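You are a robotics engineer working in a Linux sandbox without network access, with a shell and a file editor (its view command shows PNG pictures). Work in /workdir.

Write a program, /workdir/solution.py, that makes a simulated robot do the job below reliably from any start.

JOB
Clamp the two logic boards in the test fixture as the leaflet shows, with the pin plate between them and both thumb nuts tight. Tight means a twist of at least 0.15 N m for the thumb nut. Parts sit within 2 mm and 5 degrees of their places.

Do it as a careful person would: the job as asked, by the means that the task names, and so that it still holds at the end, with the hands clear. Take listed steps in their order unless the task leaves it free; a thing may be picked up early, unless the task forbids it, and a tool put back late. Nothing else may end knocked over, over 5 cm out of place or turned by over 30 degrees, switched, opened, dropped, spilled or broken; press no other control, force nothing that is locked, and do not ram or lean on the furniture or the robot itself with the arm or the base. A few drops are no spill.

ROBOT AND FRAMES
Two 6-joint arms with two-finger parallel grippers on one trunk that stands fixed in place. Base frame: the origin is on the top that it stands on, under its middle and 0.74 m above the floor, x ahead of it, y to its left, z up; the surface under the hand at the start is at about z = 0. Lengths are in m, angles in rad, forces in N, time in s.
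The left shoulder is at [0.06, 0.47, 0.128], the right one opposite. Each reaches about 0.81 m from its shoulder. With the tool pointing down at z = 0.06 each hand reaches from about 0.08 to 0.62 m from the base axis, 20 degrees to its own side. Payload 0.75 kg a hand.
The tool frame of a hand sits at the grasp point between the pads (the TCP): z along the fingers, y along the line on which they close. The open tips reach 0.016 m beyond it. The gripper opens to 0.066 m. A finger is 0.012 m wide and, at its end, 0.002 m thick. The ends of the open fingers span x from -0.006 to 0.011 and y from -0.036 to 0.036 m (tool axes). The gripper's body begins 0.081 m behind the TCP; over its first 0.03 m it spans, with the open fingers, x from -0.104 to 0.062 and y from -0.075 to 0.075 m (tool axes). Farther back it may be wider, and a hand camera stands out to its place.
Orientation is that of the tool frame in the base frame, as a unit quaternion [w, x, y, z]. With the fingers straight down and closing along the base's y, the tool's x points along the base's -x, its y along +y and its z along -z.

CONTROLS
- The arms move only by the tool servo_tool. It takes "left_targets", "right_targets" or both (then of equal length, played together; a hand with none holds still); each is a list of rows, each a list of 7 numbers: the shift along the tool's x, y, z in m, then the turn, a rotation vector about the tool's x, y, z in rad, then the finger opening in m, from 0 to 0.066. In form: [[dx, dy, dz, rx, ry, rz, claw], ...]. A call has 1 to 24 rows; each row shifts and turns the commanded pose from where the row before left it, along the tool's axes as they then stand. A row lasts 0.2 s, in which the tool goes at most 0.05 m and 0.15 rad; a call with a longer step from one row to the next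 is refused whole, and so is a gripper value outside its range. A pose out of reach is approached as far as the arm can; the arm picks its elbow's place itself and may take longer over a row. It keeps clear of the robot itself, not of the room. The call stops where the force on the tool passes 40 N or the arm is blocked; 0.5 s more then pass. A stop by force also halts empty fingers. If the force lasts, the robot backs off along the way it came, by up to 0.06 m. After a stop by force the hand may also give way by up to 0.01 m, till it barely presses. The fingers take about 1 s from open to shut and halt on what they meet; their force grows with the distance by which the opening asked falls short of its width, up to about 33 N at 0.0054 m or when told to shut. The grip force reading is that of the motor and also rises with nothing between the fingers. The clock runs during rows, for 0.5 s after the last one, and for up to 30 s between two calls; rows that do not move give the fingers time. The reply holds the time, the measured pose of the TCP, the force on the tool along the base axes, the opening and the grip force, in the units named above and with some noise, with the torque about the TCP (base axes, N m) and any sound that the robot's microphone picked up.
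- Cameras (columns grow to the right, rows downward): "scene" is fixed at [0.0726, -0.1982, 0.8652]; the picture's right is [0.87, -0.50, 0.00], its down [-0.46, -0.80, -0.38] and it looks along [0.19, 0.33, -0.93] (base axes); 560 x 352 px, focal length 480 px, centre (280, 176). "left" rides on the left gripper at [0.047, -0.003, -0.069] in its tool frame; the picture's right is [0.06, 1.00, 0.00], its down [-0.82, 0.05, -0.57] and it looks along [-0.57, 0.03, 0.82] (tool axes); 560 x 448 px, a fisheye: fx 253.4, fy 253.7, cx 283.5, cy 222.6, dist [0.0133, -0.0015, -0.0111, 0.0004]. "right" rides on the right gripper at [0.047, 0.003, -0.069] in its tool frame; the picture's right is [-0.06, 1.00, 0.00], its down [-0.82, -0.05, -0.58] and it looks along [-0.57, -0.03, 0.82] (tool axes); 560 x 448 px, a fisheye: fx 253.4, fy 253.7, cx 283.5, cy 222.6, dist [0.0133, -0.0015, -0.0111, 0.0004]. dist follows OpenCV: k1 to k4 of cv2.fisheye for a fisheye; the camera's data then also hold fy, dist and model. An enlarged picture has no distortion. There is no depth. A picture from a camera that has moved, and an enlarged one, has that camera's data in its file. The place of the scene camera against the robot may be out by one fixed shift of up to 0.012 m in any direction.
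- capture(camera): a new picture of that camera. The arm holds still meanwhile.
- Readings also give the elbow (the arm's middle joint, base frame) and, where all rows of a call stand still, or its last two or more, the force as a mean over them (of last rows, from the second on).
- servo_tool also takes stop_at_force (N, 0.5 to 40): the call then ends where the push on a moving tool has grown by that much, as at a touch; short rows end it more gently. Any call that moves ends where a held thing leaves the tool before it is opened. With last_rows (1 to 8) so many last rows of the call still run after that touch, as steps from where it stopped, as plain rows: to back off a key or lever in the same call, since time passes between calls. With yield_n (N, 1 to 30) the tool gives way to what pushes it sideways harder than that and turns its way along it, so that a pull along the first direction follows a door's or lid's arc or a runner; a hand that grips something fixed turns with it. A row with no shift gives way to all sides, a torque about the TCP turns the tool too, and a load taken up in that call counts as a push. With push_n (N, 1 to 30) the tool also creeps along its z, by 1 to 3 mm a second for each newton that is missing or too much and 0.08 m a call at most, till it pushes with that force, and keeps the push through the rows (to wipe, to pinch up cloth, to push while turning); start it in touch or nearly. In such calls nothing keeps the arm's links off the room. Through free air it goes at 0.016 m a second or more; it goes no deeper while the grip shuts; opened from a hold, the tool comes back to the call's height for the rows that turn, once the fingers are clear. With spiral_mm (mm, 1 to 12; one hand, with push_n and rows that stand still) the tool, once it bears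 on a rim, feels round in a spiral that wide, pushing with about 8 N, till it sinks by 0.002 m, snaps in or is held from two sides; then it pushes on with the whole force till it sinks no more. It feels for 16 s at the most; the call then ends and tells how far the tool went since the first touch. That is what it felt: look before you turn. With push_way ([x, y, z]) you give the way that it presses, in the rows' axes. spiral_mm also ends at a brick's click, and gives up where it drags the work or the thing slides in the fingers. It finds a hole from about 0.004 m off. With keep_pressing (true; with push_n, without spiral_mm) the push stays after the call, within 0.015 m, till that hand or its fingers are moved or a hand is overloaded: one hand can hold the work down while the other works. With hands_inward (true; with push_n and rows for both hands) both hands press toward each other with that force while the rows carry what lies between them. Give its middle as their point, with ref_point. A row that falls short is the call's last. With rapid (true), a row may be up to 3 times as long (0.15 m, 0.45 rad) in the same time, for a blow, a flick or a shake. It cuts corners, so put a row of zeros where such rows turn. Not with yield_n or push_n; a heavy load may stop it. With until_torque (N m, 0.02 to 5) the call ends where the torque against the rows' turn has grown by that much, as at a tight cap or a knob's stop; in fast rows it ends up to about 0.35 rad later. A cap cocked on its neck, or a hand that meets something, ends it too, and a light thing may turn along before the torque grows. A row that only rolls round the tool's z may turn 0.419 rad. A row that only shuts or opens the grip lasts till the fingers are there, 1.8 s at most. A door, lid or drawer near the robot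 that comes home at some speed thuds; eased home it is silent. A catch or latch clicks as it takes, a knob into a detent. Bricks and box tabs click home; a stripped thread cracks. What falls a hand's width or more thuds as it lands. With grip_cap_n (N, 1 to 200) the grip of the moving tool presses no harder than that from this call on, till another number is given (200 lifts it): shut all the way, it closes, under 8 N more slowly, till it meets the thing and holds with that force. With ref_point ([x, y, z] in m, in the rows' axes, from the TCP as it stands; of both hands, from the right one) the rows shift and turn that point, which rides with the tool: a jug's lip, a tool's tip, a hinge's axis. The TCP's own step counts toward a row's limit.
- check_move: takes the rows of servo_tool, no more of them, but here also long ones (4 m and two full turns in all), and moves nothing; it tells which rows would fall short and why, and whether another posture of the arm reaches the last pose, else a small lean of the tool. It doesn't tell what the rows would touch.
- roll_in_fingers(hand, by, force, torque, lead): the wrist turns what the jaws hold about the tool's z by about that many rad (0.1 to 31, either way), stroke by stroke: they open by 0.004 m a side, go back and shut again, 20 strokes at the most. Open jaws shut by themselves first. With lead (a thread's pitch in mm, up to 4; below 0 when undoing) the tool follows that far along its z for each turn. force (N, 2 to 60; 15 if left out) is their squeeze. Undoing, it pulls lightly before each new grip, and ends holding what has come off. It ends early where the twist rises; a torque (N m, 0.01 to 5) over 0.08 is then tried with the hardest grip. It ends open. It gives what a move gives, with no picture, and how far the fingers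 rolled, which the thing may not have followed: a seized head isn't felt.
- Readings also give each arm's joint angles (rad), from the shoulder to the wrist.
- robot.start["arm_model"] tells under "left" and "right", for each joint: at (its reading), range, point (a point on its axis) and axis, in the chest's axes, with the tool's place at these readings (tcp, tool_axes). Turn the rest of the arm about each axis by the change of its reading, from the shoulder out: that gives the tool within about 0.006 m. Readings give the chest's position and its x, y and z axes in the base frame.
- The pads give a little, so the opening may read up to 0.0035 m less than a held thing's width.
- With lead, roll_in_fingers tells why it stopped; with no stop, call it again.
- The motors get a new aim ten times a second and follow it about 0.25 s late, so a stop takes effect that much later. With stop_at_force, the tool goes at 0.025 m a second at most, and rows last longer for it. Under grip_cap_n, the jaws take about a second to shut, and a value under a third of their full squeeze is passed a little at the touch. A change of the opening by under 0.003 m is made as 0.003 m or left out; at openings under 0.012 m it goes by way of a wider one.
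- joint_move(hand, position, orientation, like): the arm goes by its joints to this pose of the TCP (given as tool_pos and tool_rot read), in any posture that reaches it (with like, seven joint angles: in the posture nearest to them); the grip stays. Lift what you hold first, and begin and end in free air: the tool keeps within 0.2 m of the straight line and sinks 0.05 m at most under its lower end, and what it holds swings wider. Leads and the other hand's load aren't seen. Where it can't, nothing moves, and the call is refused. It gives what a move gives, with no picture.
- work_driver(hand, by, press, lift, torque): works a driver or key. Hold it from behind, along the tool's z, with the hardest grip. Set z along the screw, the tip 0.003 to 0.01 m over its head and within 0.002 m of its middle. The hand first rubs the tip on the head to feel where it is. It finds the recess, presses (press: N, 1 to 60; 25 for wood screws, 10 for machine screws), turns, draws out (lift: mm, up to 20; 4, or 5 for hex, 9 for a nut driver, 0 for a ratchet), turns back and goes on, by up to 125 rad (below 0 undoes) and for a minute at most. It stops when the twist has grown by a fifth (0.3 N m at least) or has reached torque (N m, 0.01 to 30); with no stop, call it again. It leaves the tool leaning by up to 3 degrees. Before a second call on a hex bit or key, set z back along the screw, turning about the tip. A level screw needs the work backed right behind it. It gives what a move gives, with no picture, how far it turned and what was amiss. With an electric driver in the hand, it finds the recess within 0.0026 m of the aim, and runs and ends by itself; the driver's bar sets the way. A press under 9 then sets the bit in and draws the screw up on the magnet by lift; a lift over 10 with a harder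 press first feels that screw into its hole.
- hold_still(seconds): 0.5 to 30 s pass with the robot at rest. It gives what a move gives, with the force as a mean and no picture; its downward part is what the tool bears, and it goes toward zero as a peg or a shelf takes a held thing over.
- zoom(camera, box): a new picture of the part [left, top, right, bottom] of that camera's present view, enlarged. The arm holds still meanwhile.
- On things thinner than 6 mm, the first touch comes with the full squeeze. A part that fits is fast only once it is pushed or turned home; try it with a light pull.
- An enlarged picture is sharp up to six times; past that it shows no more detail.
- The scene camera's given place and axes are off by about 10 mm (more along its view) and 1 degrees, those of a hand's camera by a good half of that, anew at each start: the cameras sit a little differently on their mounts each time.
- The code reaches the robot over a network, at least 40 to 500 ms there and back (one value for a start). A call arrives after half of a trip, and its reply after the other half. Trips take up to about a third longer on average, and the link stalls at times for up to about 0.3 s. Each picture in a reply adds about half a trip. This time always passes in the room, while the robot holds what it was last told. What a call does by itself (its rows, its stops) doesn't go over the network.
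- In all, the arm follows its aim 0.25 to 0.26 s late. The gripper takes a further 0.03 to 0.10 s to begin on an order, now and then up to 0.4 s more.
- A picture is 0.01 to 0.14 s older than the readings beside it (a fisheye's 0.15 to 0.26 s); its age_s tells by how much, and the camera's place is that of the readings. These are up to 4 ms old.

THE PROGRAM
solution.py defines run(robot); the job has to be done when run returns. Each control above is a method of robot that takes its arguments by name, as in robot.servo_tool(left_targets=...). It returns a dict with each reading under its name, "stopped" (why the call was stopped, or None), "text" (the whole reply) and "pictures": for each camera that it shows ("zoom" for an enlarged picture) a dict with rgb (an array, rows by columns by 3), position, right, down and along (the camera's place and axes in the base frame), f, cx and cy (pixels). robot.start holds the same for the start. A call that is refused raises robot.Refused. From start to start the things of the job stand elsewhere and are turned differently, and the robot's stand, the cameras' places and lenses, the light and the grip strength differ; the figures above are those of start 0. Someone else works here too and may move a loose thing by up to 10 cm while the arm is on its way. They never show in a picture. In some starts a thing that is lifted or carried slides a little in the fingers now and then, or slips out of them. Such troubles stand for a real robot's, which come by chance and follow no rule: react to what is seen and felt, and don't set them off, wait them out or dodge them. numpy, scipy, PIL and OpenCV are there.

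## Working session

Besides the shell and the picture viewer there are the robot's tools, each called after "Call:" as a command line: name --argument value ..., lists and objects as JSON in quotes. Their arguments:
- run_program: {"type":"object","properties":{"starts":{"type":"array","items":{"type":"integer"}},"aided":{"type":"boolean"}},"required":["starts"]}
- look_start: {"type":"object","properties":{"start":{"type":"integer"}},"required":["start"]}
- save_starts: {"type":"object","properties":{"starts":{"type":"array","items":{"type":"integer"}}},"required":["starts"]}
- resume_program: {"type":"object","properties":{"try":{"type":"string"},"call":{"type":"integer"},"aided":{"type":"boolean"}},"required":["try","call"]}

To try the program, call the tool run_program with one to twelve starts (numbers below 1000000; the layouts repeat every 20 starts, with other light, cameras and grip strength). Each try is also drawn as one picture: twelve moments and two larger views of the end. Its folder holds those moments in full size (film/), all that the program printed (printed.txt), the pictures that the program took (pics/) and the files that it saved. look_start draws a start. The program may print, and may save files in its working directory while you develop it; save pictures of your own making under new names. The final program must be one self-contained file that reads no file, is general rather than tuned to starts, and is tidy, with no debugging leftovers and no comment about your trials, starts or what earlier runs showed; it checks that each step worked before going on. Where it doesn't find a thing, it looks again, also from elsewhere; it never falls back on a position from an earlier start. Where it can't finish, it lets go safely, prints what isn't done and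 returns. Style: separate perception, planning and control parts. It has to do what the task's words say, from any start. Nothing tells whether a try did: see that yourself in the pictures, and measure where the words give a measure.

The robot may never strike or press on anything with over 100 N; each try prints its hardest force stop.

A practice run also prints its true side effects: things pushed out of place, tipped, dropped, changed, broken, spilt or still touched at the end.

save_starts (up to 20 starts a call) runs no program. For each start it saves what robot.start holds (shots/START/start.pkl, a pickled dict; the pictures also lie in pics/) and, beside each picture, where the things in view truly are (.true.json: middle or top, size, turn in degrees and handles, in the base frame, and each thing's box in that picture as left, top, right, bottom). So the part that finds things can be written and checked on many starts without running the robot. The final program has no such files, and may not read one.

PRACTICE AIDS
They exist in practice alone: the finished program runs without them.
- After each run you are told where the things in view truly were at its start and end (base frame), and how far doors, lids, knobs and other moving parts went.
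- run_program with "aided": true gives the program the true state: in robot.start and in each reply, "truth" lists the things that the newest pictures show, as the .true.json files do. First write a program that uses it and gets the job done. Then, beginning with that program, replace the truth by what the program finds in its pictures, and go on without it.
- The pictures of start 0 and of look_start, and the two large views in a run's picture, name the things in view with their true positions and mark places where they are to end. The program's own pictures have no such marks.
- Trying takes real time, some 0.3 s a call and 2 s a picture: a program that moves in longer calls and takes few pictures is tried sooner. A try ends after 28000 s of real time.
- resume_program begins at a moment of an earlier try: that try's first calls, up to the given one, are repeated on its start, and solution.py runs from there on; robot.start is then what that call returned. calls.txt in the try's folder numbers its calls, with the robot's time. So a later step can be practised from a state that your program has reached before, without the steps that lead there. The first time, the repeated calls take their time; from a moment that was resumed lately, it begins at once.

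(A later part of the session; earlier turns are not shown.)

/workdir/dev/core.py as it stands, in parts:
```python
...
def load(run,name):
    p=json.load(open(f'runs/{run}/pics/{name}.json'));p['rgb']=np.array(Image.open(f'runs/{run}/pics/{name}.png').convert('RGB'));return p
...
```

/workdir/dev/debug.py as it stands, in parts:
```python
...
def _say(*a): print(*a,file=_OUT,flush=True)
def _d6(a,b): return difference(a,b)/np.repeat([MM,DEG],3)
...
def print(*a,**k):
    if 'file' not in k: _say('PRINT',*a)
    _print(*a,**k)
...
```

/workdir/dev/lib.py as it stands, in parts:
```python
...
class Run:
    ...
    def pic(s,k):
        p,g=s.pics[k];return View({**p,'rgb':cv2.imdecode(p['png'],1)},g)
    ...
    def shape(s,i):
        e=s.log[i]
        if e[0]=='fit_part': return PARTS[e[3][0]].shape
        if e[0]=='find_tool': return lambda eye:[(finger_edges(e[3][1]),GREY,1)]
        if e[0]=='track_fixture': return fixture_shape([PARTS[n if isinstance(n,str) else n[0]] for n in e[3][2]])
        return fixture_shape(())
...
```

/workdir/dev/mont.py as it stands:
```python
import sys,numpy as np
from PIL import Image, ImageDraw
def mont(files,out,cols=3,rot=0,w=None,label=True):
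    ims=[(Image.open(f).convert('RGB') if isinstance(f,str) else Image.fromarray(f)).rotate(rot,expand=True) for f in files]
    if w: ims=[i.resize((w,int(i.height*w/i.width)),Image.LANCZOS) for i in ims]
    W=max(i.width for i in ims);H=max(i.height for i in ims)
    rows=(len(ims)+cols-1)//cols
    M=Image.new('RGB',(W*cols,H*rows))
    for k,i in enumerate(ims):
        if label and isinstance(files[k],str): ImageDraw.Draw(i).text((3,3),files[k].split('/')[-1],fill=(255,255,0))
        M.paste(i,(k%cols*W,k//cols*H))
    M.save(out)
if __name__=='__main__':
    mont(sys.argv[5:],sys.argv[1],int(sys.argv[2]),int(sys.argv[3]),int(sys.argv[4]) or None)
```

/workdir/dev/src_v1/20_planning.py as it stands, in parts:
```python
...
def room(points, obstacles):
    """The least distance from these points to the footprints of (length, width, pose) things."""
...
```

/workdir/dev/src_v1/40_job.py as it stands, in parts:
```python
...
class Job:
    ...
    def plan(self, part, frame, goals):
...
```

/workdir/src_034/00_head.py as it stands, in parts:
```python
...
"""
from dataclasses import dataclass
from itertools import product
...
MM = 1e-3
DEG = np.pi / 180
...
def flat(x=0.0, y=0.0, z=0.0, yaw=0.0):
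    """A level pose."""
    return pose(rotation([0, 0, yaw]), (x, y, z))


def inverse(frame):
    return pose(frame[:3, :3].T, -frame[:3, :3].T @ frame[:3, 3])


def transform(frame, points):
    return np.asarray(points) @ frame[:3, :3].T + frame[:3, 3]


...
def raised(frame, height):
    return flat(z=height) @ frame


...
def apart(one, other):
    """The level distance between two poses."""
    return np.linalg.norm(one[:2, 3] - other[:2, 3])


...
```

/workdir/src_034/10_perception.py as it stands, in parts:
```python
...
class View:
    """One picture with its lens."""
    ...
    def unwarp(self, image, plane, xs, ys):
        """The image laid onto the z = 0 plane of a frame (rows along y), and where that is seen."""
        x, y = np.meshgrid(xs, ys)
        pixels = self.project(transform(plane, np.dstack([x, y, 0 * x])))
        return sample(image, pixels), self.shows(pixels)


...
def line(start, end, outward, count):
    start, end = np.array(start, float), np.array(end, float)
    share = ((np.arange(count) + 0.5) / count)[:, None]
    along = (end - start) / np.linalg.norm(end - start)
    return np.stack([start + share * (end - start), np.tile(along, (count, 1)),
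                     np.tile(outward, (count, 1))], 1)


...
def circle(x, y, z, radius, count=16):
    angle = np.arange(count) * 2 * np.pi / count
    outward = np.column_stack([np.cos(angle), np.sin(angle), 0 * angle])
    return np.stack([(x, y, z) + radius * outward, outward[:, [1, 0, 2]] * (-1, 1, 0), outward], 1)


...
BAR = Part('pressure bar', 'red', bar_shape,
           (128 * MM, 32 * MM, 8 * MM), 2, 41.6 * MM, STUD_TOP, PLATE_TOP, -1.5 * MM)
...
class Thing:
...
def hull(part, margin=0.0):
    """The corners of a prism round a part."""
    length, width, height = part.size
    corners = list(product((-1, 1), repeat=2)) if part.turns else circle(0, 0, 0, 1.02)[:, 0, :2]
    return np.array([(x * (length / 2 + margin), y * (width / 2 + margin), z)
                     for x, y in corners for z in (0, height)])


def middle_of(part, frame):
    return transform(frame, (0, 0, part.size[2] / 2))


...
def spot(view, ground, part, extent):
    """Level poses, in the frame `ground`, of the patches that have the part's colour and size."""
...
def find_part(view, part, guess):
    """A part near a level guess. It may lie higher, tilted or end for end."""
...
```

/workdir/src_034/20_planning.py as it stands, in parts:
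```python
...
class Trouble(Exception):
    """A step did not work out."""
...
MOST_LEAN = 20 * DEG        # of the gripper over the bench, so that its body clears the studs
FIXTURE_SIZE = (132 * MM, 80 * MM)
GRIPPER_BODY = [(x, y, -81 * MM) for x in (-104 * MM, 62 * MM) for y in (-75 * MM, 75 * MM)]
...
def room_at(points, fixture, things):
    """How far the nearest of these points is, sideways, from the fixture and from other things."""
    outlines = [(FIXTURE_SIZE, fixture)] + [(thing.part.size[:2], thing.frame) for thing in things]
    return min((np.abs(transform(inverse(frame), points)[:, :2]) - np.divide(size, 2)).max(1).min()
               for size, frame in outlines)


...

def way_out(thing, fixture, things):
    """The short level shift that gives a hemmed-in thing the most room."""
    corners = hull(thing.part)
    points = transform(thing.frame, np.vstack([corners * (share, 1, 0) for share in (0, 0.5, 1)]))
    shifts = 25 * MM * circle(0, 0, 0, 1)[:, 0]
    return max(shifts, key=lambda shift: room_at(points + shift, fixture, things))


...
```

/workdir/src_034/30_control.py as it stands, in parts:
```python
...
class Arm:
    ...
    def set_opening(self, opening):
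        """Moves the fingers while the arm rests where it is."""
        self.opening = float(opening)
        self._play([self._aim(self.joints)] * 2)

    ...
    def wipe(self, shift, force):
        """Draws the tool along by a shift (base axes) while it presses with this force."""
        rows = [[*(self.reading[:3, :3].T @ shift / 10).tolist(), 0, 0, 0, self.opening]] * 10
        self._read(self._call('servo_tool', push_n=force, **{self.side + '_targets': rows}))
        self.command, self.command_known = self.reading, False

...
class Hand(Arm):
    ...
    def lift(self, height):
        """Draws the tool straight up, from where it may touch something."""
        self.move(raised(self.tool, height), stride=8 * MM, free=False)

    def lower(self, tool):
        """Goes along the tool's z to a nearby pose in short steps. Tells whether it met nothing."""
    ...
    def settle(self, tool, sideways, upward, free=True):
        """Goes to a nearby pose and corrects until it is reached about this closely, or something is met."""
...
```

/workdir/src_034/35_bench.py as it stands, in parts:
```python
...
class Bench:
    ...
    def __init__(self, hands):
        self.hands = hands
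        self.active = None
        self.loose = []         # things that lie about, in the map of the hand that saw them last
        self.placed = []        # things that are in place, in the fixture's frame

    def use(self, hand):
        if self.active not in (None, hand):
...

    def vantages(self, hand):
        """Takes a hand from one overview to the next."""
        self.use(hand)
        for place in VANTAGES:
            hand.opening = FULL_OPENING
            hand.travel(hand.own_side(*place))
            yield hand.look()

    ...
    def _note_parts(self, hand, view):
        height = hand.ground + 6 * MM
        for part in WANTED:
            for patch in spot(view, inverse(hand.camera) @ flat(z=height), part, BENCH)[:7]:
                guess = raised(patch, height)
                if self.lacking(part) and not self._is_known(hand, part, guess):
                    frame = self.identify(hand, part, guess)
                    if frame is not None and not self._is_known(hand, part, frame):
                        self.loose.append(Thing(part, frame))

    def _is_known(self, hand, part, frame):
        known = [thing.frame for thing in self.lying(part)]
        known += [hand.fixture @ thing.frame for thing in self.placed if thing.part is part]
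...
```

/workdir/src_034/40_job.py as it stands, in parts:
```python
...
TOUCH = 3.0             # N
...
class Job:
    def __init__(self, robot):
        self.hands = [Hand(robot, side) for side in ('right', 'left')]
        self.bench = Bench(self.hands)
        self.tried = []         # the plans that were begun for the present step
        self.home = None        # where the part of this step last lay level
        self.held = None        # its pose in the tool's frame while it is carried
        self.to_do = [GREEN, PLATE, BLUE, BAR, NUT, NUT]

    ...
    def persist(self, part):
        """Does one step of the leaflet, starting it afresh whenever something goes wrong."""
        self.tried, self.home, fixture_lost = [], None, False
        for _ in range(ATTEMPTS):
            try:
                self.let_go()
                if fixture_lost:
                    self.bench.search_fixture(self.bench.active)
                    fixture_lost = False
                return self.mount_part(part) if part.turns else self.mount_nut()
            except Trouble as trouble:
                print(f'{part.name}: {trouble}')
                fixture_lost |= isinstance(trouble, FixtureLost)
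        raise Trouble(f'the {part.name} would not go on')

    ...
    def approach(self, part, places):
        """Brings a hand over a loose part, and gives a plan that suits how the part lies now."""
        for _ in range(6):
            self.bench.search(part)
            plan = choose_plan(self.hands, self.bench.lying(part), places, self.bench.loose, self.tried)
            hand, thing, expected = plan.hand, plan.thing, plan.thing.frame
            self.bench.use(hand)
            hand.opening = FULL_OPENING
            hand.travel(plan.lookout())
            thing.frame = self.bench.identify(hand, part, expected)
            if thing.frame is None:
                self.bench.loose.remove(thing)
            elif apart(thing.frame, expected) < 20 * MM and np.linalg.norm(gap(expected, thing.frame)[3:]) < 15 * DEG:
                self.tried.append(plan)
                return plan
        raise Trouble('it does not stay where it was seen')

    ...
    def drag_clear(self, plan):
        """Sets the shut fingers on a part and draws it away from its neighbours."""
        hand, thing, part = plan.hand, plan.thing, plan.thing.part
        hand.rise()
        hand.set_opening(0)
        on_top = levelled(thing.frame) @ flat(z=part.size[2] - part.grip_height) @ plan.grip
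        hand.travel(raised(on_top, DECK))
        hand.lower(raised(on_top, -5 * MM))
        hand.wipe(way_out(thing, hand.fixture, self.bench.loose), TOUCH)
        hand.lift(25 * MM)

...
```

```bash
cd /workdir; cat dev/lib.py | head -40; python3 - <<'E'
import re
L=open('/workdir/runs/035_start2003/trace.txt').read().split('\n')
for l in L:
    if 'vantages' in l or 'search' in l or 'survey' in l: print(l[:170])
E
```

```text
import sys,pickle,json,glob,os
sys.path.insert(0,'/workdir/dev')
for f in sorted(glob.glob('/workdir/src/[0-9]*.py')): exec(compile(open(f).read(),f,'exec'))
from mont import mont
np.set_printoptions(suppress=True,linewidth=170,precision=2)
def toolpose(r,h):
    q=r[h+'_tool_rot'];return pose(Rotation.from_quat([q[1],q[2],q[3],q[0]]).as_matrix(),r[h+'_tool_pos'])
def overlay(v,items,scale=1.5,hid=True):
    img=np.clip(v.rgb,0,255)
    if hid: img=np.where(v.hidden[...,None]>0,img*.8+[30,0,0],img)
    img=cv2.resize(np.clip(img,0,255).astype(np.uint8),None,fx=scale,fy=scale,interpolation=cv2.INTER_CUBIC)
    for shape,T in items:
        for e in shape(inverse(T)[:3,3]/MM):
            for p in v.project(transform(T,e[0][:,0]*MM)):
                if np.all(np.abs(p)<1e4): cv2.circle(img,tuple(int(round(((c+.5)*scale-.5)*16)) for c in p),12,(255,0,255),-1,cv2.LINE_AA,4)
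    return img
def d6(a,b): return difference(a,b)/np.repeat([MM,DEG],3)
PARTS={p.name:p for p in (GREEN,PLATE,BLUE,BAR,NUT)}
class Run:
    def __init__(s,name):
        s.pics,s.log,s.calls,s.moves=pickle.load(open(f'/workdir/runs/{name}/log.pkl','rb'))
    def pic(s,k):
        p,g=s.pics[k];return View({**p,'rgb':cv2.imdecode(p['png'],1)},g)
    def view(s,i):
        e=s.log[i];v=s.pic(e[1]);v.hidden=cv2.imdecode(e[2],0) if e[2][1]==80 else 255*np.unpackbits(e[2])[:v.hidden.size].reshape(v.hidden.shape).copy();return v
    def shape(s,i):
        e=s.log[i]
        if e[0]=='fit_part': return PARTS[e[3][0]].shape
        if e[0]=='find_tool': return lambda eye:[(finger_edges(e[3][1]),GREY,1)]
        if e[0]=='track_fixture': return fixture_shape([PARTS[n if isinstance(n,str) else n[0]] for n in e[3][2]])
        return fixture_shape(())
    def img(s,i,scale=1,hid=True):
        e=s.log[i];im=overlay(s.view(i),[(s.shape(j),f[5][0]) for j,f in enumerate(s.log) if f[1]==e[1] and j<=i],scale,hid)
        cv2.putText(im,f'#{i} {e[5][2]:.2f} {e[6][-30:]}',(3,14),0,.5,(255,255,0));return im
[3] r run/survey/vantages/travel step [-81.  227.6  40.3] miss [0.3 0.2 0.8] F [-1.6 -3.  -1.9] p -1.9 w 65.9
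  #0 pic3@5 run/run/run/survey:find_tool  [ 6.6  4.5 -3.1 -0.4 -0.  -0. ] n=106 share=0.98
  #1 pic4@6 run/run/run/survey:acquire_fixture  [ 3.2  0.1  9.9 -1.7  2.   0.5] n=211 share=0.83
  #2 pic5@7 run/survey/identify/find_part:fit_part green logic board [ 1.4  0.8 -0.5  1.5  0.2 -0.3] n=171 share=0.76
  #3 pic5@7 run/survey/identify/find_part:fit_part green logic board [-0.1 -0.  -0.1 -0.2  0.1  0. ] n=220 share=0.97
  #4 pic6@8 run/survey/identify/find_part:fit_part pin plate [-0.3  0.4  1.8 -0.  -0.2  0.1] n=188 share=1.00
  #5 pic6@8 run/survey/identify/find_part:fit_part pin plate [-0.   0.   0.   0.2 -0.5 -0.1] n=114 share=0.61
  #6 pic7@9 run/survey/identify/find_part:fit_part blue logic board [-0.1 -0.2  0.8 -0.9 -0.7  0.5] n=225 share=1.00
  #7 pic7@9 run/survey/identify/find_part:fit_part blue logic board [-0.   0.1 -0.3  0.3  0.2  0. ] n=160 share=0.71
  #8 pic8@10 run/survey/identify/find_part:fit_part pressure bar [-0.   0.1  1.  -0.  -0.  -0.1] n=204 share=1.00
  #9 pic9@11 run/survey/identify/find_part:fit_part thumb nut [ -1.6   2.7 -13.7  -0.9  -0.3   0.1] n=151 share=0.90
  #10 pic10@12 run/survey/identify/find_part:fit_part thumb nut [ -4.2  -3.4 -13.6   1.1  -0.7   0. ] n=153 share=0.91
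[13] r run/survey/travel step [ -63.8   76.5 -190.6] miss [-0.3 -1.4 -1.6] F [0.1 0.4 1.3] p 0.0 w 65.9
  #11 pic11@14 run/run/run/survey:acquire_fixture  [ 1.2 -0.5 -0.  -0.6 -0.2  0.4] n=208 share=0.96
[15] r survey/vantages/use/travel step [ 143.8 -305.3  151.4] miss [ 0.4  0.7 -1.8] F [-0.3  0.4 -2.2] p -3.5 w 65.9
[16] l run/survey/vantages/travel step [ -81.6 -229.2   40.9] miss [ 0.7 -0.2 -0.1] F [-1.5  2.9 -2.5] p -2.5 w 65.9
  #12 pic13@18 run/run/run/survey:find_tool  [ 1.1 -1.1  9.3 -0.   0.   0.2] n=108 share=1.00
  #13 pic14@19 run/run/run/survey:acquire_fixture  [   4.7   -0.6    6.    -1.2   -3.5 -179.8] n=216 share=0.85
[20] l run/survey/travel step [ -64.  -132.9 -188.6] miss [-0.7 -1.7 -0.5] F [-1.3  3.1 -0.5] p 0.0 w 65.9
  #14 pic15@21 run/run/run/survey:acquire_fixture  [-1.2 -0.3 -0.5 -0.2 -0.7  0.7] n=166 share=0.85
[160] l approach/search/vantages/travel step [ -8.3 -35.  184.9] miss [-0.1 -0.3 -1.7] F [-1.   2.1 -2.5] p -3.7 w 65.9
  #64 pic63@162 approach/search/identify/find_part:fit_part pressure bar [ 0.8 -0.2  2.3  1.4  0.4 -0. ] n=203 share=1.00
```

```bash
cd /workdir; cat > /tmp/pads.py <<'E'
exec(open('/workdir/dev/lib.py').read())
import json
def view(n):
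    j=json.load(open(f'/workdir/runs/034_start2003/pics/{n}.json'));im=cv2.imread(f'/workdir/runs/034_start2003/pics/{n}.png')[...,::-1]
    return View({**j,'rgb':im},np.ones(3))
ims=[]
for n in ('206_zoom','195_zoom'):
    v=view(n);down=inverse(v.given)
    p=spot(v,down@flat(z=0.006),BAR,((0,.58),(-.44,.44)))
    fit=find_part(v,BAR,down@raised(p[0],.006));f=fit.frame
    xs=np.arange(-.09,.09,.00025);ys=np.arange(-.07,.07,.00025)
    z=0.008 if n=='206_zoom' else 0
    im,_=v.unwarp(v.rgb,f@flat(z=z),xs,ys);im=np.clip(im*1.6,0,255).astype(np.uint8).copy()
    for k in range(0,721,40): cv2.line(im,(k,0),(k,8),(255,255,0))
    for k in range(0,561,40): cv2.line(im,(0,k),(8,k),(255,255,0))
    ims.append(im)
r=Run('035_start2003');v=r.pic(62);e=r.log[64]
c=r.pic(63).given@e[5][0]
xs=np.arange(-.45,.1,.0004);ys=np.arange(-.15,.1,.0004)
f=e[5][0]
print(f)
im,_=v.unwarp(v.rgb,f@flat(yaw=np.pi*(c[1,0]<0)),xs,ys);im=np.clip(im*1.6,0,255).astype(np.uint8).copy()
top=np.hstack(ims);out=np.zeros((top.shape[0]+im.shape[0],top.shape[1],3),np.uint8);out[:top.shape[0]]=top;out[top.shape[0]:,:im.shape[1]]=im
cv2.imwrite('/workdir/pics/a.png',out[...,::-1])
E
python3 /tmp/pads.py
```

```text
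[[-1.    0.06 -0.01  0.04]
 [ 0.05  0.83  0.55 -0.16]
 [ 0.04  0.55 -0.83  0.32]
 [ 0.    0.    0.    1.  ]]
```

View /workdir/pics/a.png

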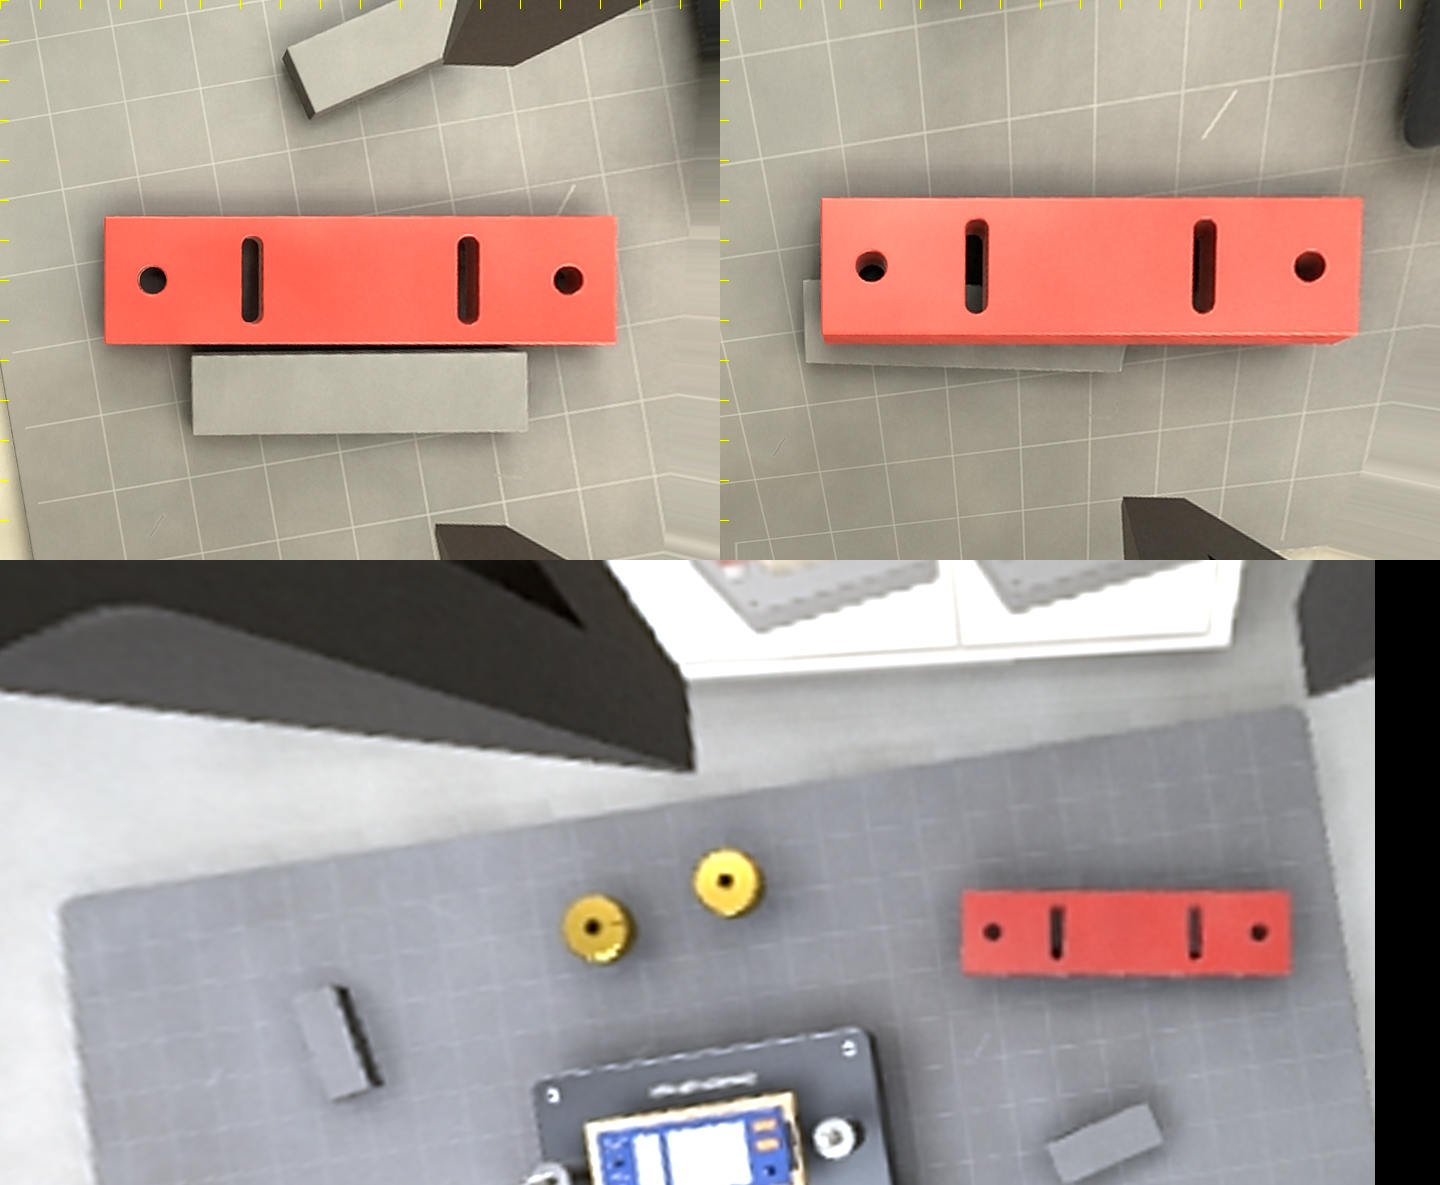

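```bash
cd /workdir; python3 -c "
import cv2,numpy as np,json
n=['185_zoom','192_zoom','195_zoom','197_zoom','199_zoom','203_zoom']
ims=[]
for a in n:
    im=cv2.imread(f'runs/034_start2003/pics/{a}.png');h,w=im.shape[:2];s=min(500/w,500/h);im=cv2.resize(im,None,fx=s,fy=s,interpolation=cv2.INTER_AREA)
    c=np.zeros((500,500,3),np.uint8);c[:im.shape[0],:im.shape[1]]=im;cv2.putText(c,a,(3,14),0,.5,(0,255,255));ims.append(c);print(a,json.load(open(f'runs/034_start2003/pics/{a}.json'))['position'])
cv2.imwrite('pics/a.png',np.vstack([np.hstack(ims[i:i+3]) for i in (0,3)]))
"; sed -n 420,470p src/10_perception.py
```

```text
185_zoom [0.2583, 0.1837, 0.1093]
192_zoom [0.2098, 0.1001, 0.3575]
195_zoom [0.2486, 0.1572, 0.1685]
197_zoom [0.2515, 0.1547, 0.1696]
199_zoom [0.2184, 0.1503, 0.1064]
203_zoom [0.2099, 0.0986, 0.3584]

def fit_part(view, part, guesses):
    """The best fit from these guesses, each tried as it is, then shifted, then also tilted."""
    best, steps = None, np.arange(-10, 10.1)
    for trial, tilt in enumerate([(0, 0), (0, 0), (22, 0), (-22, 0), (0, 22), (0, -22)]):
        for guess in guesses:
            frame = tilted(guess, tilt, part.size[2])
            if trial:
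                frame = best_shift(view, frame, part.shape(inverse(frame)[:3, 3] / MM), steps, steps, (0, -4, 4))
            fit = fit_shape(view, part.shape, frame, (5 if trial else 2.5) * MM, rough=part.rough)
            best = fit if fit.beats(best) else best
        if best.holds() and best.share > 0.8:
            break
    return best


def find_part(view, part, guess):
    """A part near a level guess. It may lie higher, tilted or end for end."""
    patches = spot(view, guess, part, ((-0.09, 0.09), (-0.09, 0.09)))
    if not patches:
        return None
    patch = guess @ min(patches, key=lambda frame: np.hypot(*frame[:2, 3]))
    eye_height = inverse(patch)[2, 3]
    guesses = [pose(patch[:3, :3], patch[:3, 3] * (1 - rise / eye_height)) for rise in (0, 35 * MM)]
    fit = fit_part(view, part, guesses)
    if part.turns == 1:
        turned = fit_part(view, part, [fit.frame @ flat(yaw=np.pi)])
        fit = turned if turned.beats(fit) else fit
    return fit if fit.holds() else None


# --------------------------------------------------------------------------------------
# The fixture
# --------------------------------------------------------------------------------------

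def block_shape(eye):
    return [(outline(rectangle(-31.05, 31.05, 12.1, 27.85), eye, 20.2), TINTS['beige'], 1)]


def fixture_shape(covered):
    """The fixture's edges that stay in sight with these parts on it."""
    def shape(eye):
        screws = [(x, y) for x in (-58, 58) for y in (-32, 32)]
        groups = [(np.vstack([circle(x, y, 20.4, 2.24, 12) for x, y in screws]), GREY, 1),
                  (np.vstack([circle(x, y, 20.7, 0.8, 6) for x, y in screws]), GREY, -1)]
        if not covered:
            groups += block_shape(eye)
        if BAR not in covered:
            groups.append((np.vstack([circle(x, 0, 41.6, 7.03, 32) for x in (-STUD_X, STUD_X)]), GREY, 0))
        return groups + [(np.vstack([circle(x, 0, 57.6, 2.02, 16) for x in (-STUD_X, STUD_X)]), GREY, 0)]
    return shape
```

View /workdir/pics/a.png

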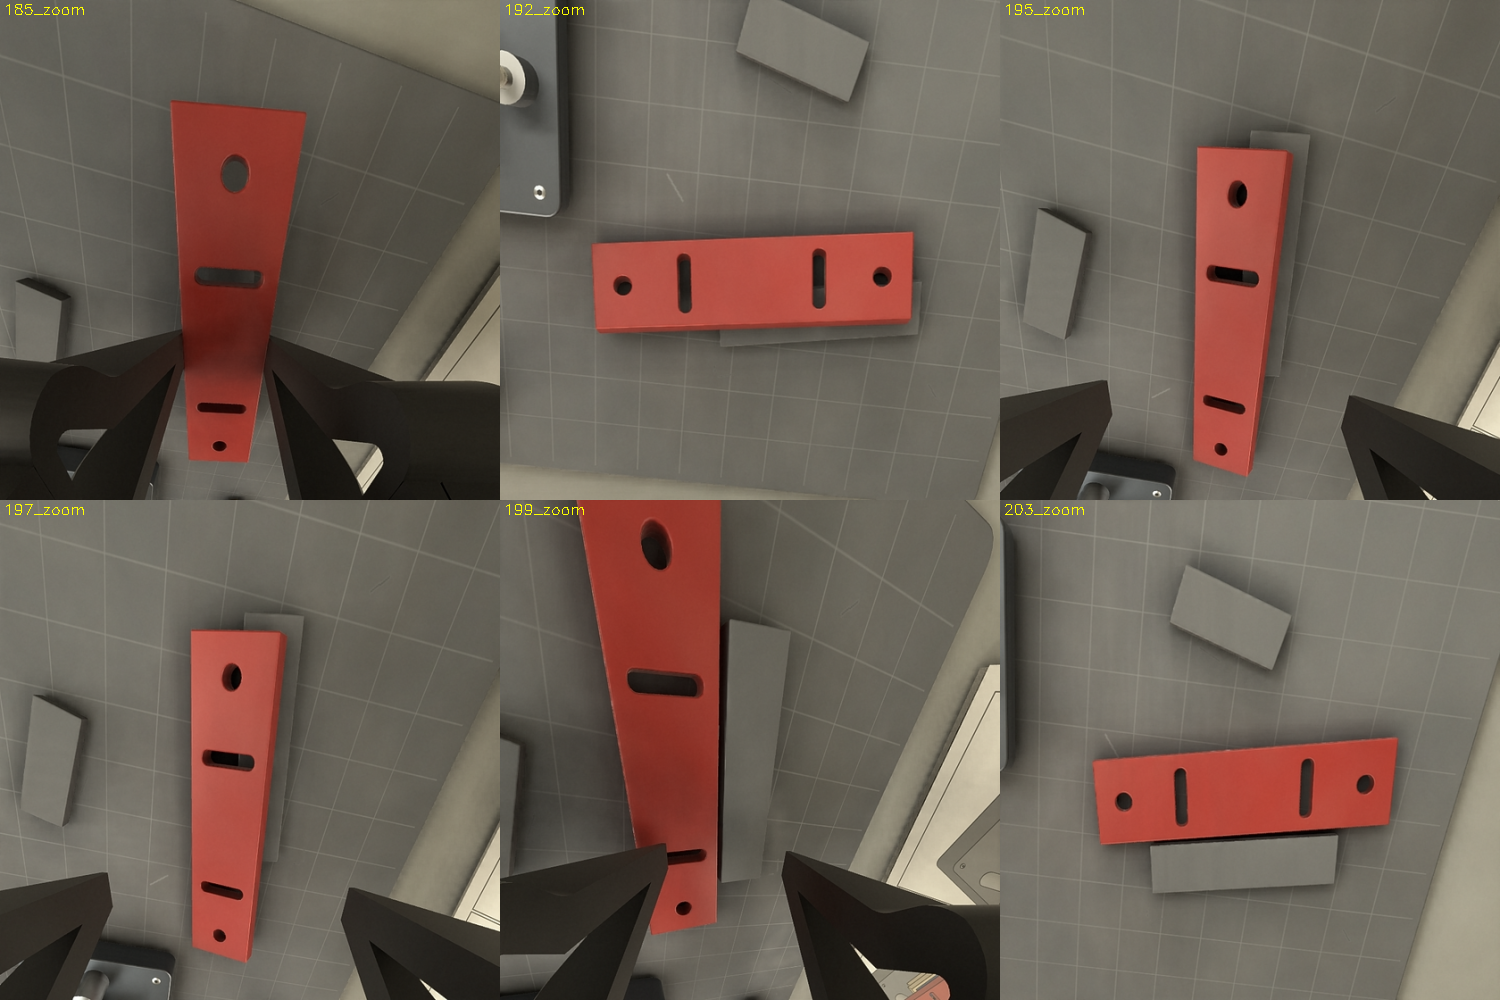

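```bash
cd /workdir; python3 - <<'E'
import re
def sub(f,a,b):
    s=open(f).read();assert s.count(a)==1,(f,a,s.count(a));open(f,'w').write(s.replace(a,b))
sub('src/00_head.py','from dataclasses import dataclass','from dataclasses import dataclass, replace')
sub('src/10_perception.py','''def middle_of(part, frame):''','''def pad_for(part):
    """The pad on which a flat part is laid out."""
    return replace(part, name='pad', size=(0.65 * part.size[0], 0.65 * part.size[1], 8 * MM))


def middle_of(part, frame):''')
sub('src/20_planning.py','''def way_out(thing, fixture, things):
    """The short level shift that gives a hemmed-in thing the most room."""
    corners = hull(thing.part)
    points = transform(thing.frame, np.vstack([corners * (share, 1, 0) for share in (0, 0.5, 1)]))
    shifts = 25 * MM * circle(0, 0, 0, 1)[:, 0]
    return max(shifts, key=lambda shift: room_at(points + shift, fixture, things))
''','''def way_out(thing, fixture, things, drags):
    """The level direction in which a hemmed-in thing gains the most room.

    `drags` holds the pose and direction of earlier drags; a way along which it did not move counts less.
    """
    corners = hull(thing.part)
    points = transform(thing.frame, np.vstack([corners * (share, 1, 0) for share in (0, 0.3, 0.6, 1)]))
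    in_vain = [way for frame, way in drags if apart(frame, thing.frame) < DRAG / 2]

    def gain(way):
        return room_at(points + DRAG * way, fixture, things) - DRAG / 2 * sum(max(way @ old, 0) for old in in_vain)
    return max(circle(0, 0, 0, 1)[:, 0], key=gain)
''')
sub('src/20_planning.py','''FIXTURE_SIZE = (132''','''DRAG = 25 * MM              # how far a hemmed-in part is drawn out at a time
FIXTURE_SIZE = (132''')
sub('src/35_bench.py','''        self.placed = []        # things that are in place, in the fixture's frame
''','''        self.placed = []        # things that are in place, in the fixture's frame
        self.pads = {}          # where each flat part was laid out, in the fixture's frame
''')
sub('src/35_bench.py','''    def vantages(self, hand):''','''    def obstacles(self):
        return self.loose + [Thing(pad_for(part), self.active.fixture @ frame) for part, frame in self.pads.items()]

    def vantages(self, hand):''')
sub('src/35_bench.py','''                        self.loose.append(Thing(part, frame))
''','''                        self.loose.append(Thing(part, frame))
                        if part.turns:
                            self.pads.setdefault(part, inverse(hand.fixture) @ frame)
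''')
sub('src/40_job.py','''        self.home = None        #''','''        self.drags = []         # from where and which way its part was dragged
        self.home = None        #''')
sub('src/40_job.py','self.tried, self.home, fixture_lost = [], None, False','self.tried, self.drags, self.home, fixture_lost = [], [], None, False')
sub('src/40_job.py','places, self.bench.loose, self.tried)','places, self.bench.obstacles(), self.tried)')
sub('src/40_job.py','''        hand.wipe(way_out(thing, hand.fixture, self.bench.loose), TOUCH)
''','''        way = way_out(thing, hand.fixture, self.bench.obstacles(), self.drags)
        self.drags.append((thing.frame, way))
        hand.wipe(DRAG * way, TOUCH)
''')
E
cat > dev/beside.py <<'E'
# ---- development: drops each flat part once beside or half on its pad ----
_DROPPED=set()
_thread_on=Job.thread_on
def _thread_on2(s,plan,lowest):
    hand,part=plan.hand,plan.thing.part
    key=len(s.to_do)
    if key in _DROPPED or not part.turns: return _thread_on(s,plan,lowest)
    _DROPPED.add(key)
    rng=np.random.default_rng(int(abs(s.hands[0].robot.start['left_tool_pos'][0])*1e4)+key)
    W=part.size[1]/MM;side=rng.choice([-1,1])
    spots=[(0,0.83*W+2,0),(0,0.83*W+2,0),(8,0.83*W+4,3),(-10,0.6*W,0),(12,0.83*W+8,20)]
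    x,y,yaw=spots[0 if part is BAR and rng.random()<.6 else rng.integers(len(spots))];_say('INJECT',part.name,x,side*y,yaw)
    _say('PAD error',_d6(hand.fixture@s.bench.pads[part],s.home))
    t=s.home@flat(x*MM,side*y*MM,6*MM,yaw*DEG)@inverse(s.held)
    hand.settle(raised(t,6*MM),1*MM,2*MM);hand.lower(t)
    hand.set_opening(part.size[1]+8*MM);hand.robot.hold_still(seconds=1);hand.lift(40*MM);hand.set_opening(0)
    raise Trouble(f'INJECTED at {x} {side*y:.0f} {yaw}')
Job.thread_on=_thread_on2
_way_out=way_out
def way_out(thing,fixture,things,drags):
    w=_way_out(thing,fixture,things,drags);_say('WAY in part',thing.frame[:3,:3].T@w*10,'pad in part',[(inverse(thing.frame)@t.frame)[:3,3]*1e3 for t in things if apart(t.frame,thing.frame)<.07]);return w
E
dev/build.sh dev/debug.py dev/beside.py
```

```text
(no output)
```

Call:
run_program --starts '[2003,0,5,8,12,17]'

```text
start 2003: the program ran to its end; ended at 694 s after 475 calls; force stops 0; side effects: none; picture: runs/036_start2003/film.png
truly, at the start (base frame, m): green logic board middle [0.185, 0.125, 0.016], turned -104.0 degrees; pin plate middle [0.172, -0.17, 0.017], turned -69.0 degrees; blue logic board middle [0.272, -0.175, 0.016], turned -12.0 degrees; pressure bar middle [0.27, 0.145, 0.018], turned -81.0 degrees; thumb nut middle [0.31, -0.006, 0.014], turned 53.0 degrees; thumb nut middle [0.3, -0.06, 0.014], turned 90.0 degrees; test fixture leaflet middle [0.494, 0.008, 0.133], turned -84.0 degrees; test fixture middle [0.205, -0.025, 0.035], turned -90.0 degrees; grey job board middle [0.23, -0.025, 0.007], turned -90.0 degrees; marker pen middle [0.583, -0.418, 0.072], turned 17.0 degrees; pen middle [0.605, -0.421, 0.075], turned -152.0 degrees
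truly, at the end (base frame, m): green logic board middle [0.205, -0.024, 0.036], turned -90.0 degrees; pin plate middle [0.205, -0.165, 0.009], turned -69.0 degrees; blue logic board middle [0.272, -0.175, 0.016], turned -12.0 degrees; pressure bar middle [0.27, 0.145, 0.018], turned -81.0 degrees; thumb nut middle [0.31, -0.006, 0.014], turned 53.0 degrees; thumb nut middle [0.3, -0.06, 0.014], turned 90.0 degrees; pen middle [0.605, -0.421, 0.075], turned -152.0 degrees; tissue box middle [0.55, 0.505, 0.085], turned -82.0 degrees; pen pot middle [0.581, -0.435, 0.049], turned -90.0 degrees; duct tape middle [0.55, -0.56, 0.024], turned -90.0 degrees; test fixture leaflet middle [0.494, 0.008, 0.133], turned -84.0 degrees; test fixture middle [0.205, -0.025, 0.035], turned -90.0 degrees; grey job board middle [0.23, -0.025, 0.007], turned -90.0 degrees
green logic board: INJECTED at 8 29 3
green logic board: there was no room for the fingers
pin plate: INJECTED at 8 36 3
pin plate: there was no room for the fingers
pin plate: there was no room for the fingers
pin plate: there was no room for the fingers
pin plate: there was no room for the fingers
pin plate: there was no room for the fingers
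pin plate: there was no room for the fingers
pin plate: there was no room for the fingers
pin plate: there was no room for the fingers
pin plate: there was no room for the fingers
pin plate: there was no room for the fingers
pin plate: there was no room for the fingers
Gave up: the pin plate would not go on. Not done: pin plate, blue logic board, pressure bar, thumb nut, thumb nut

start 0: the program ran to its end; ended at 1192 s after 668 calls; force stops 0; side effects: none; picture: runs/036_start0/film.png
truly, at the start (base frame, m): green logic board middle [0.235, 0.175, 0.016], turned -104.0 degrees; pin plate middle [0.222, -0.12, 0.017], turned -69.0 degrees; blue logic board middle [0.322, -0.125, 0.016], turned -12.0 degrees; pressure bar middle [0.32, 0.195, 0.018], turned -81.0 degrees; thumb nut middle [0.332, 0.069, 0.014], turned 100.0 degrees; thumb nut middle [0.35, -0.01, 0.014], turned 90.0 degrees; test fixture middle [0.255, 0.025, 0.035], turned -90.0 degrees; grey job board middle [0.28, 0.025, 0.007], turned -90.0 degrees; test fixture leaflet middle [0.529, 0.055, 0.133], turned -88.0 degrees
truly, at the end (base frame, m): pin plate middle [0.255, 0.024, 0.041], turned -90.0 degrees; blue logic board middle [0.255, 0.024, 0.045], turned -90.0 degrees; pressure bar middle [0.347, 0.197, 0.01], turned -81.0 degrees; thumb nut middle [0.333, 0.069, 0.014], turned 99.0 degrees; thumb nut middle [0.35, -0.01, 0.014], turned 90.0 degrees; pencil middle [0.603, -0.369, 0.089], turned -29.0 degrees; pen middle [0.606, -0.4, 0.075], turned 29.0 degrees; pen middle [0.63, -0.412, 0.075], turned 91.0 degrees; marker pen middle [0.633, -0.368, 0.072], turned 17.0 degrees; pen middle [0.655, -0.371, 0.075], turned -152.0 degrees; pencil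 middle [0.658, -0.4, 0.089], turned 150.0 degrees; pen pot middle [0.631, -0.384, 0.049], turned -90.0 degrees; test fixture leaflet middle [0.529, 0.055, 0.133], turned -88.0 degrees; test fixture middle [0.256, 0.025, 0.035], turned -90.0 degrees; duct tape middle [0.6, -0.51, 0.024], turned -90.0 degrees; tissue box middle [0.6, 0.555, 0.085], turned -82.0 degrees
green logic board: INJECTED at 0 27 0
green logic board: there was no room for the fingers
pin plate: INJECTED at 8 -36 3
pin plate: there was no room for the fingers
blue logic board: INJECTED at 8 -29 3
blue logic board: there was no room for the fingers
pressure bar: INJECTED at 0 29 0
pressure bar: there was no room for the fingers
pressure bar: there was no room for the fingers
pressure bar: there was no room for the fingers
pressure bar: there was no room for the fingers
pressure bar: there was no room for the fingers
pressure bar: there was no room for the fingers
pressure bar: there was no room for the fingers
pressure bar: there was no room for the fingers
pressure bar: there was no room for the fingers
pressure bar: there was no room for the fingers
pressure bar: there was no room for the fingers
Gave up: the pressure bar would not go on. Not done: pressure bar, thumb nut, thumb nut

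start 5: the program ran to its end; ended at 959 s after 708 calls; force stops 0; side effects: none; picture: runs/036_start5/film.png
truly, at the start (base frame, m): green logic board middle [0.185, 0.175, 0.016], turned -104.0 degrees; pin plate middle [0.172, -0.12, 0.017], turned -69.0 degrees; blue logic board middle [0.272, -0.125, 0.016], turned -12.0 degrees; pressure bar middle [0.27, 0.195, 0.018], turned -81.0 degrees; thumb nut middle [0.3, 0.06, 0.014], turned 90.0 degrees; thumb nut middle [0.316, -0.035, 0.014], turned 50.0 degrees; test fixture middle [0.205, 0.025, 0.035], turned -90.0 degrees; grey job board middle [0.23, 0.025, 0.007], turned -90.0 degrees; test fixture leaflet middle [0.504, 0.011, 0.133], turned -90.0 degrees
truly, at the end (base frame, m): pin plate middle [0.204, 0.027, 0.041], turned -91.0 degrees; blue logic board middle [0.204, 0.027, 0.045], turned -91.0 degrees; pressure bar middle [0.203, 0.027, 0.051], turned -91.0 degrees; thumb nut middle [0.205, 0.079, 0.063], turned -47.0 degrees; thumb nut middle [0.203, -0.025, 0.063], turned -117.0 degrees; pencil middle [0.553, -0.369, 0.089], turned -29.0 degrees; pen middle [0.556, -0.4, 0.075], turned 29.0 degrees; marker pen middle [0.583, -0.368, 0.072], turned 17.0 degrees; pen middle [0.579, -0.413, 0.075], turned 91.0 degrees; pen middle [0.605, -0.371, 0.075], turned -152.0 degrees; pencil middle [0.608, -0.4, 0.089], turned 150.0 degrees; pen pot middle [0.581, -0.385, 0.049], turned -90.0 degrees; tissue box middle [0.55, 0.555, 0.085], turned -82.0 degrees; duct tape middle [0.55, -0.51, 0.024], turned -90.0 degrees; test fixture leaflet middle [0.504, 0.011, 0.133], turned -90.0 degrees; test fixture middle [0.204, 0.027, 0.035], turned -91.0 degrees
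green logic board: INJECTED at 0 -27 0
green logic board: there was no room for the fingers
pin plate: INJECTED at 12 40 20
blue logic board: INJECTED at -10 18 0
pressure bar: INJECTED at -10 19 0
thumb nut: lost sight of the thumb nut
Done: the boards are clamped and both thumb nuts are tight.

start 8: the program ran to its end; ended at 1192 s after 831 calls; force stops 0; side effects: none; picture: runs/036_start8/film.png
truly, at the start (base frame, m): green logic board middle [0.135, 0.175, 0.016], turned -104.0 degrees; pin plate middle [0.122, -0.12, 0.017], turned -69.0 degrees; blue logic board middle [0.222, -0.125, 0.016], turned -12.0 degrees; pressure bar middle [0.22, 0.195, 0.018], turned -81.0 degrees; thumb nut middle [0.243, 0.035, 0.014], turned 22.0 degrees; thumb nut middle [0.25, -0.01, 0.014], turned 90.0 degrees; test fixture leaflet middle [0.457, 0.004, 0.133], turned -96.0 degrees; grey job board middle [0.18, 0.025, 0.007], turned -90.0 degrees; test fixture middle [0.155, 0.025, 0.035], turned -90.0 degrees; pencil middle [0.503, -0.369, 0.089], turned -29.0 degrees; marker pen middle [0.533, -0.368, 0.072], turned 17.0 degrees; pen pot middle [0.531, -0.384, 0.049], turned -90.0 degrees
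truly, at the end (base frame, m): pin plate middle [0.155, 0.025, 0.041], turned -90.0 degrees; blue logic board middle [0.155, 0.025, 0.045], turned -90.0 degrees; pressure bar middle [0.249, 0.198, 0.01], turned -82.0 degrees; thumb nut middle [0.243, 0.035, 0.014], turned 22.0 degrees; thumb nut middle [0.25, -0.01, 0.014], turned 90.0 degrees; pencil middle [0.503, -0.369, 0.089], turned -29.0 degrees; pen middle [0.506, -0.4, 0.075], turned 29.0 degrees; marker pen middle [0.533, -0.368, 0.072], turned 17.0 degrees; pen middle [0.53, -0.412, 0.075], turned 91.0 degrees; pen middle [0.555, -0.371, 0.075], turned -152.0 degrees; pencil middle [0.558, -0.4, 0.089], turned 150.0 degrees; pen pot middle [0.531, -0.384, 0.049], turned -90.0 degrees; duct tape middle [0.5, -0.51, 0.024], turned -90.0 degrees; tissue box middle [0.5, 0.555, 0.085], turned -82.0 degrees; test fixture leaflet middle [0.457, 0.004, 0.133], turned -96.0 degrees; grey job board middle [0.18, 0.025, 0.007], turned -90.0 degrees
green logic board: INJECTED at 0 -27 0
green logic board: there was no room for the fingers
green logic board: there was no room for the fingers
green logic board: there was no room for the fingers
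green logic board: there was no room for the fingers
green logic board: there was no room for the fingers
green logic board: there was no room for the fingers
green logic board: there was no room for the fingers
pin plate: INJECTED at 8 -36 3
pin plate: there was no room for the fingers
blue logic board: INJECTED at 0 27 0
blue logic board: there was no room for the fingers
pressure bar: INJECTED at 0 29 0
pressure bar: there was no room for the fingers
pressure bar: there was no room for the fingers
pressure bar: there was no room for the fingers
pressure bar: there was no room for the fingers
pressure bar: there was no room for the fingers
pressure bar: there was no room for the fingers
pressure bar: there was no room for the fingers
pressure bar: there was no room for the fingers
pressure bar: there was no room for the fingers
pressure bar: there was no room for the fingers
pressure bar: there was no room for the fingers
Gave up: the pressure bar would not go on. Not done: pressure bar, thumb nut, thumb nut

start 12: the program ran to its end; ended at 1248 s after 885 calls; force stops 0; side effects: none; picture: runs/036_start12/film.png
truly, at the start (base frame, m): green logic board middle [0.185, 0.125, 0.016], turned -104.0 degrees; pin plate middle [0.172, -0.17, 0.017], turned -69.0 degrees; blue logic board middle [0.272, -0.175, 0.016], turned -12.0 degrees; pressure bar middle [0.27, 0.145, 0.018], turned -81.0 degrees; thumb nut middle [0.29, 0.021, 0.014], turned -92.0 degrees; thumb nut middle [0.3, -0.06, 0.014], turned 90.0 degrees; test fixture leaflet middle [0.483, -0.113, 0.133], turned -87.0 degrees; grey job board middle [0.23, -0.025, 0.007], turned -90.0 degrees; test fixture middle [0.205, -0.025, 0.035], turned -90.0 degrees; pen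 middle [0.556, -0.45, 0.075], turned 29.0 degrees; pen pot middle [0.581, -0.434, 0.049], turned -90.0 degrees; pen middle [0.58, -0.462, 0.075], turned 91.0 degrees; duct tape middle [0.55, -0.56, 0.024], turned -90.0 degrees
truly, at the end (base frame, m): pin plate middle [0.206, -0.024, 0.041], turned -90.0 degrees; blue logic board middle [0.206, -0.024, 0.045], turned -90.0 degrees; pressure bar middle [0.244, 0.145, 0.01], turned -81.0 degrees; thumb nut middle [0.29, 0.021, 0.014], turned -92.0 degrees; thumb nut middle [0.3, -0.06, 0.014], turned 90.0 degrees; pencil middle [0.553, -0.419, 0.089], turned -29.0 degrees; pen middle [0.556, -0.45, 0.075], turned 29.0 degrees; test fixture leaflet middle [0.483, -0.113, 0.133], turned -87.0 degrees; marker pen middle [0.583, -0.418, 0.072], turned 17.0 degrees; tissue box middle [0.55, 0.505, 0.085], turned -82.0 degrees; pen middle [0.58, -0.462, 0.075], turned 91.0 degrees; pen middle [0.605, -0.421, 0.075], turned -152.0 degrees; pencil middle [0.608, -0.45, 0.089], turned 150.0 degrees; pen pot middle [0.581, -0.434, 0.049], turned -90.0 degrees; duct tape middle [0.55, -0.56, 0.024], turned -90.0 degrees; test fixture middle [0.205, -0.025, 0.035], turned -90.0 degrees
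green logic board: INJECTED at 8 29 3
green logic board: there was no room for the fingers
pin plate: INJECTED at 0 34 0
pin plate: there was no room for the fingers
pin plate: there was no room for the fingers
pin plate: there was no room for the fingers
pin plate: there was no room for the fingers
pin plate: there was no room for the fingers
pin plate: there was no room for the fingers
pin plate: there was no room for the fingers
pin plate: there was no room for the fingers
pin plate: there was no room for the fingers
pin plate: there was no room for the fingers
blue logic board: INJECTED at 0 27 0
blue logic board: there was no room for the fingers
pressure bar: INJECTED at 0 -29 0
pressure bar: there was no room for the fingers
pressure bar: there was no room for the fingers
pressure bar: there was no room for the fingers
pressure bar: there was no room for the fingers
pressure bar: there was no room for the fingers
pressure bar: there was no room for the fingers
pressure bar: there was no room for the fingers
pressure bar: there was no room for the fingers
pressure bar: there was no room for the fingers
pressure bar: there was no room for the fingers
pressure bar: there was no room for the fingers
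Gave up: the pressure bar would not go on. Not done: pressure bar, thumb nut, thumb nut

start 17: the program ran to its end; ended at 960 s after 677 calls; force stops 0; side effects: none; picture: runs/036_start17/film.png
truly, at the start (base frame, m): green logic board middle [0.235, 0.175, 0.016], turned -104.0 degrees; pin plate middle [0.222, -0.12, 0.017], turned -69.0 degrees; blue logic board middle [0.322, -0.125, 0.016], turned -12.0 degrees; pressure bar middle [0.32, 0.195, 0.018], turned -81.0 degrees; thumb nut middle [0.35, 0.06, 0.014], turned 90.0 degrees; thumb nut middle [0.337, -0.025, 0.014], turned 129.0 degrees; test fixture middle [0.255, 0.025, 0.035], turned -90.0 degrees; test fixture leaflet middle [0.543, -0.015, 0.133], turned -84.0 degrees; grey job board middle [0.28, 0.025, 0.007], turned -90.0 degrees; pencil middle [0.603, -0.369, 0.089], turned -29.0 degrees; pen middle [0.606, -0.4, 0.075], turned 29.0 degrees; marker pen middle [0.633, -0.368, 0.072], turned 17.0 degrees; pen middle [0.655, -0.371, 0.075], turned -152.0 degrees
truly, at the end (base frame, m): pin plate middle [0.256, 0.025, 0.041], turned -90.0 degrees; blue logic board middle [0.256, 0.025, 0.045], turned -90.0 degrees; pressure bar middle [0.346, 0.201, 0.01], turned -81.0 degrees; thumb nut middle [0.35, 0.06, 0.014], turned 90.0 degrees; thumb nut middle [0.337, -0.025, 0.014], turned 129.0 degrees; pencil middle [0.603, -0.369, 0.089], turned -29.0 degrees; pen middle [0.606, -0.4, 0.075], turned 29.0 degrees; pen middle [0.629, -0.413, 0.075], turned 91.0 degrees; marker pen middle [0.633, -0.368, 0.072], turned 17.0 degrees; pen middle [0.655, -0.371, 0.075], turned -152.0 degrees; pencil middle [0.658, -0.4, 0.089], turned 150.0 degrees; pen pot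 middle [0.631, -0.385, 0.049], turned -90.0 degrees; test fixture middle [0.255, 0.025, 0.035], turned -90.0 degrees; duct tape middle [0.6, -0.51, 0.024], turned -90.0 degrees; grey job board middle [0.28, 0.025, 0.007], turned -90.0 degrees; tissue box middle [0.6, 0.555, 0.085], turned -82.0 degrees
green logic board: INJECTED at 8 -29 3
green logic board: there was no room for the fingers
pin plate: INJECTED at 0 -34 0
pin plate: there was no room for the fingers
blue logic board: INJECTED at 0 -27 0
blue logic board: there was no room for the fingers
blue logic board: there was no room for the fingers
pressure bar: INJECTED at 0 29 0
pressure bar: there was no room for the fingers
pressure bar: there was no room for the fingers
pressure bar: there was no room for the fingers
pressure bar: there was no room for the fingers
pressure bar: there was no room for the fingers
pressure bar: there was no room for the fingers
pressure bar: there was no room for the fingers
pressure bar: there was no room for the fingers
pressure bar: there was no room for the fingers
pressure bar: there was no room for the fingers
pressure bar: there was no room for the fingers
Gave up: the pressure bar would not go on. Not done: pressure bar, thumb nut, thumb nut
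```

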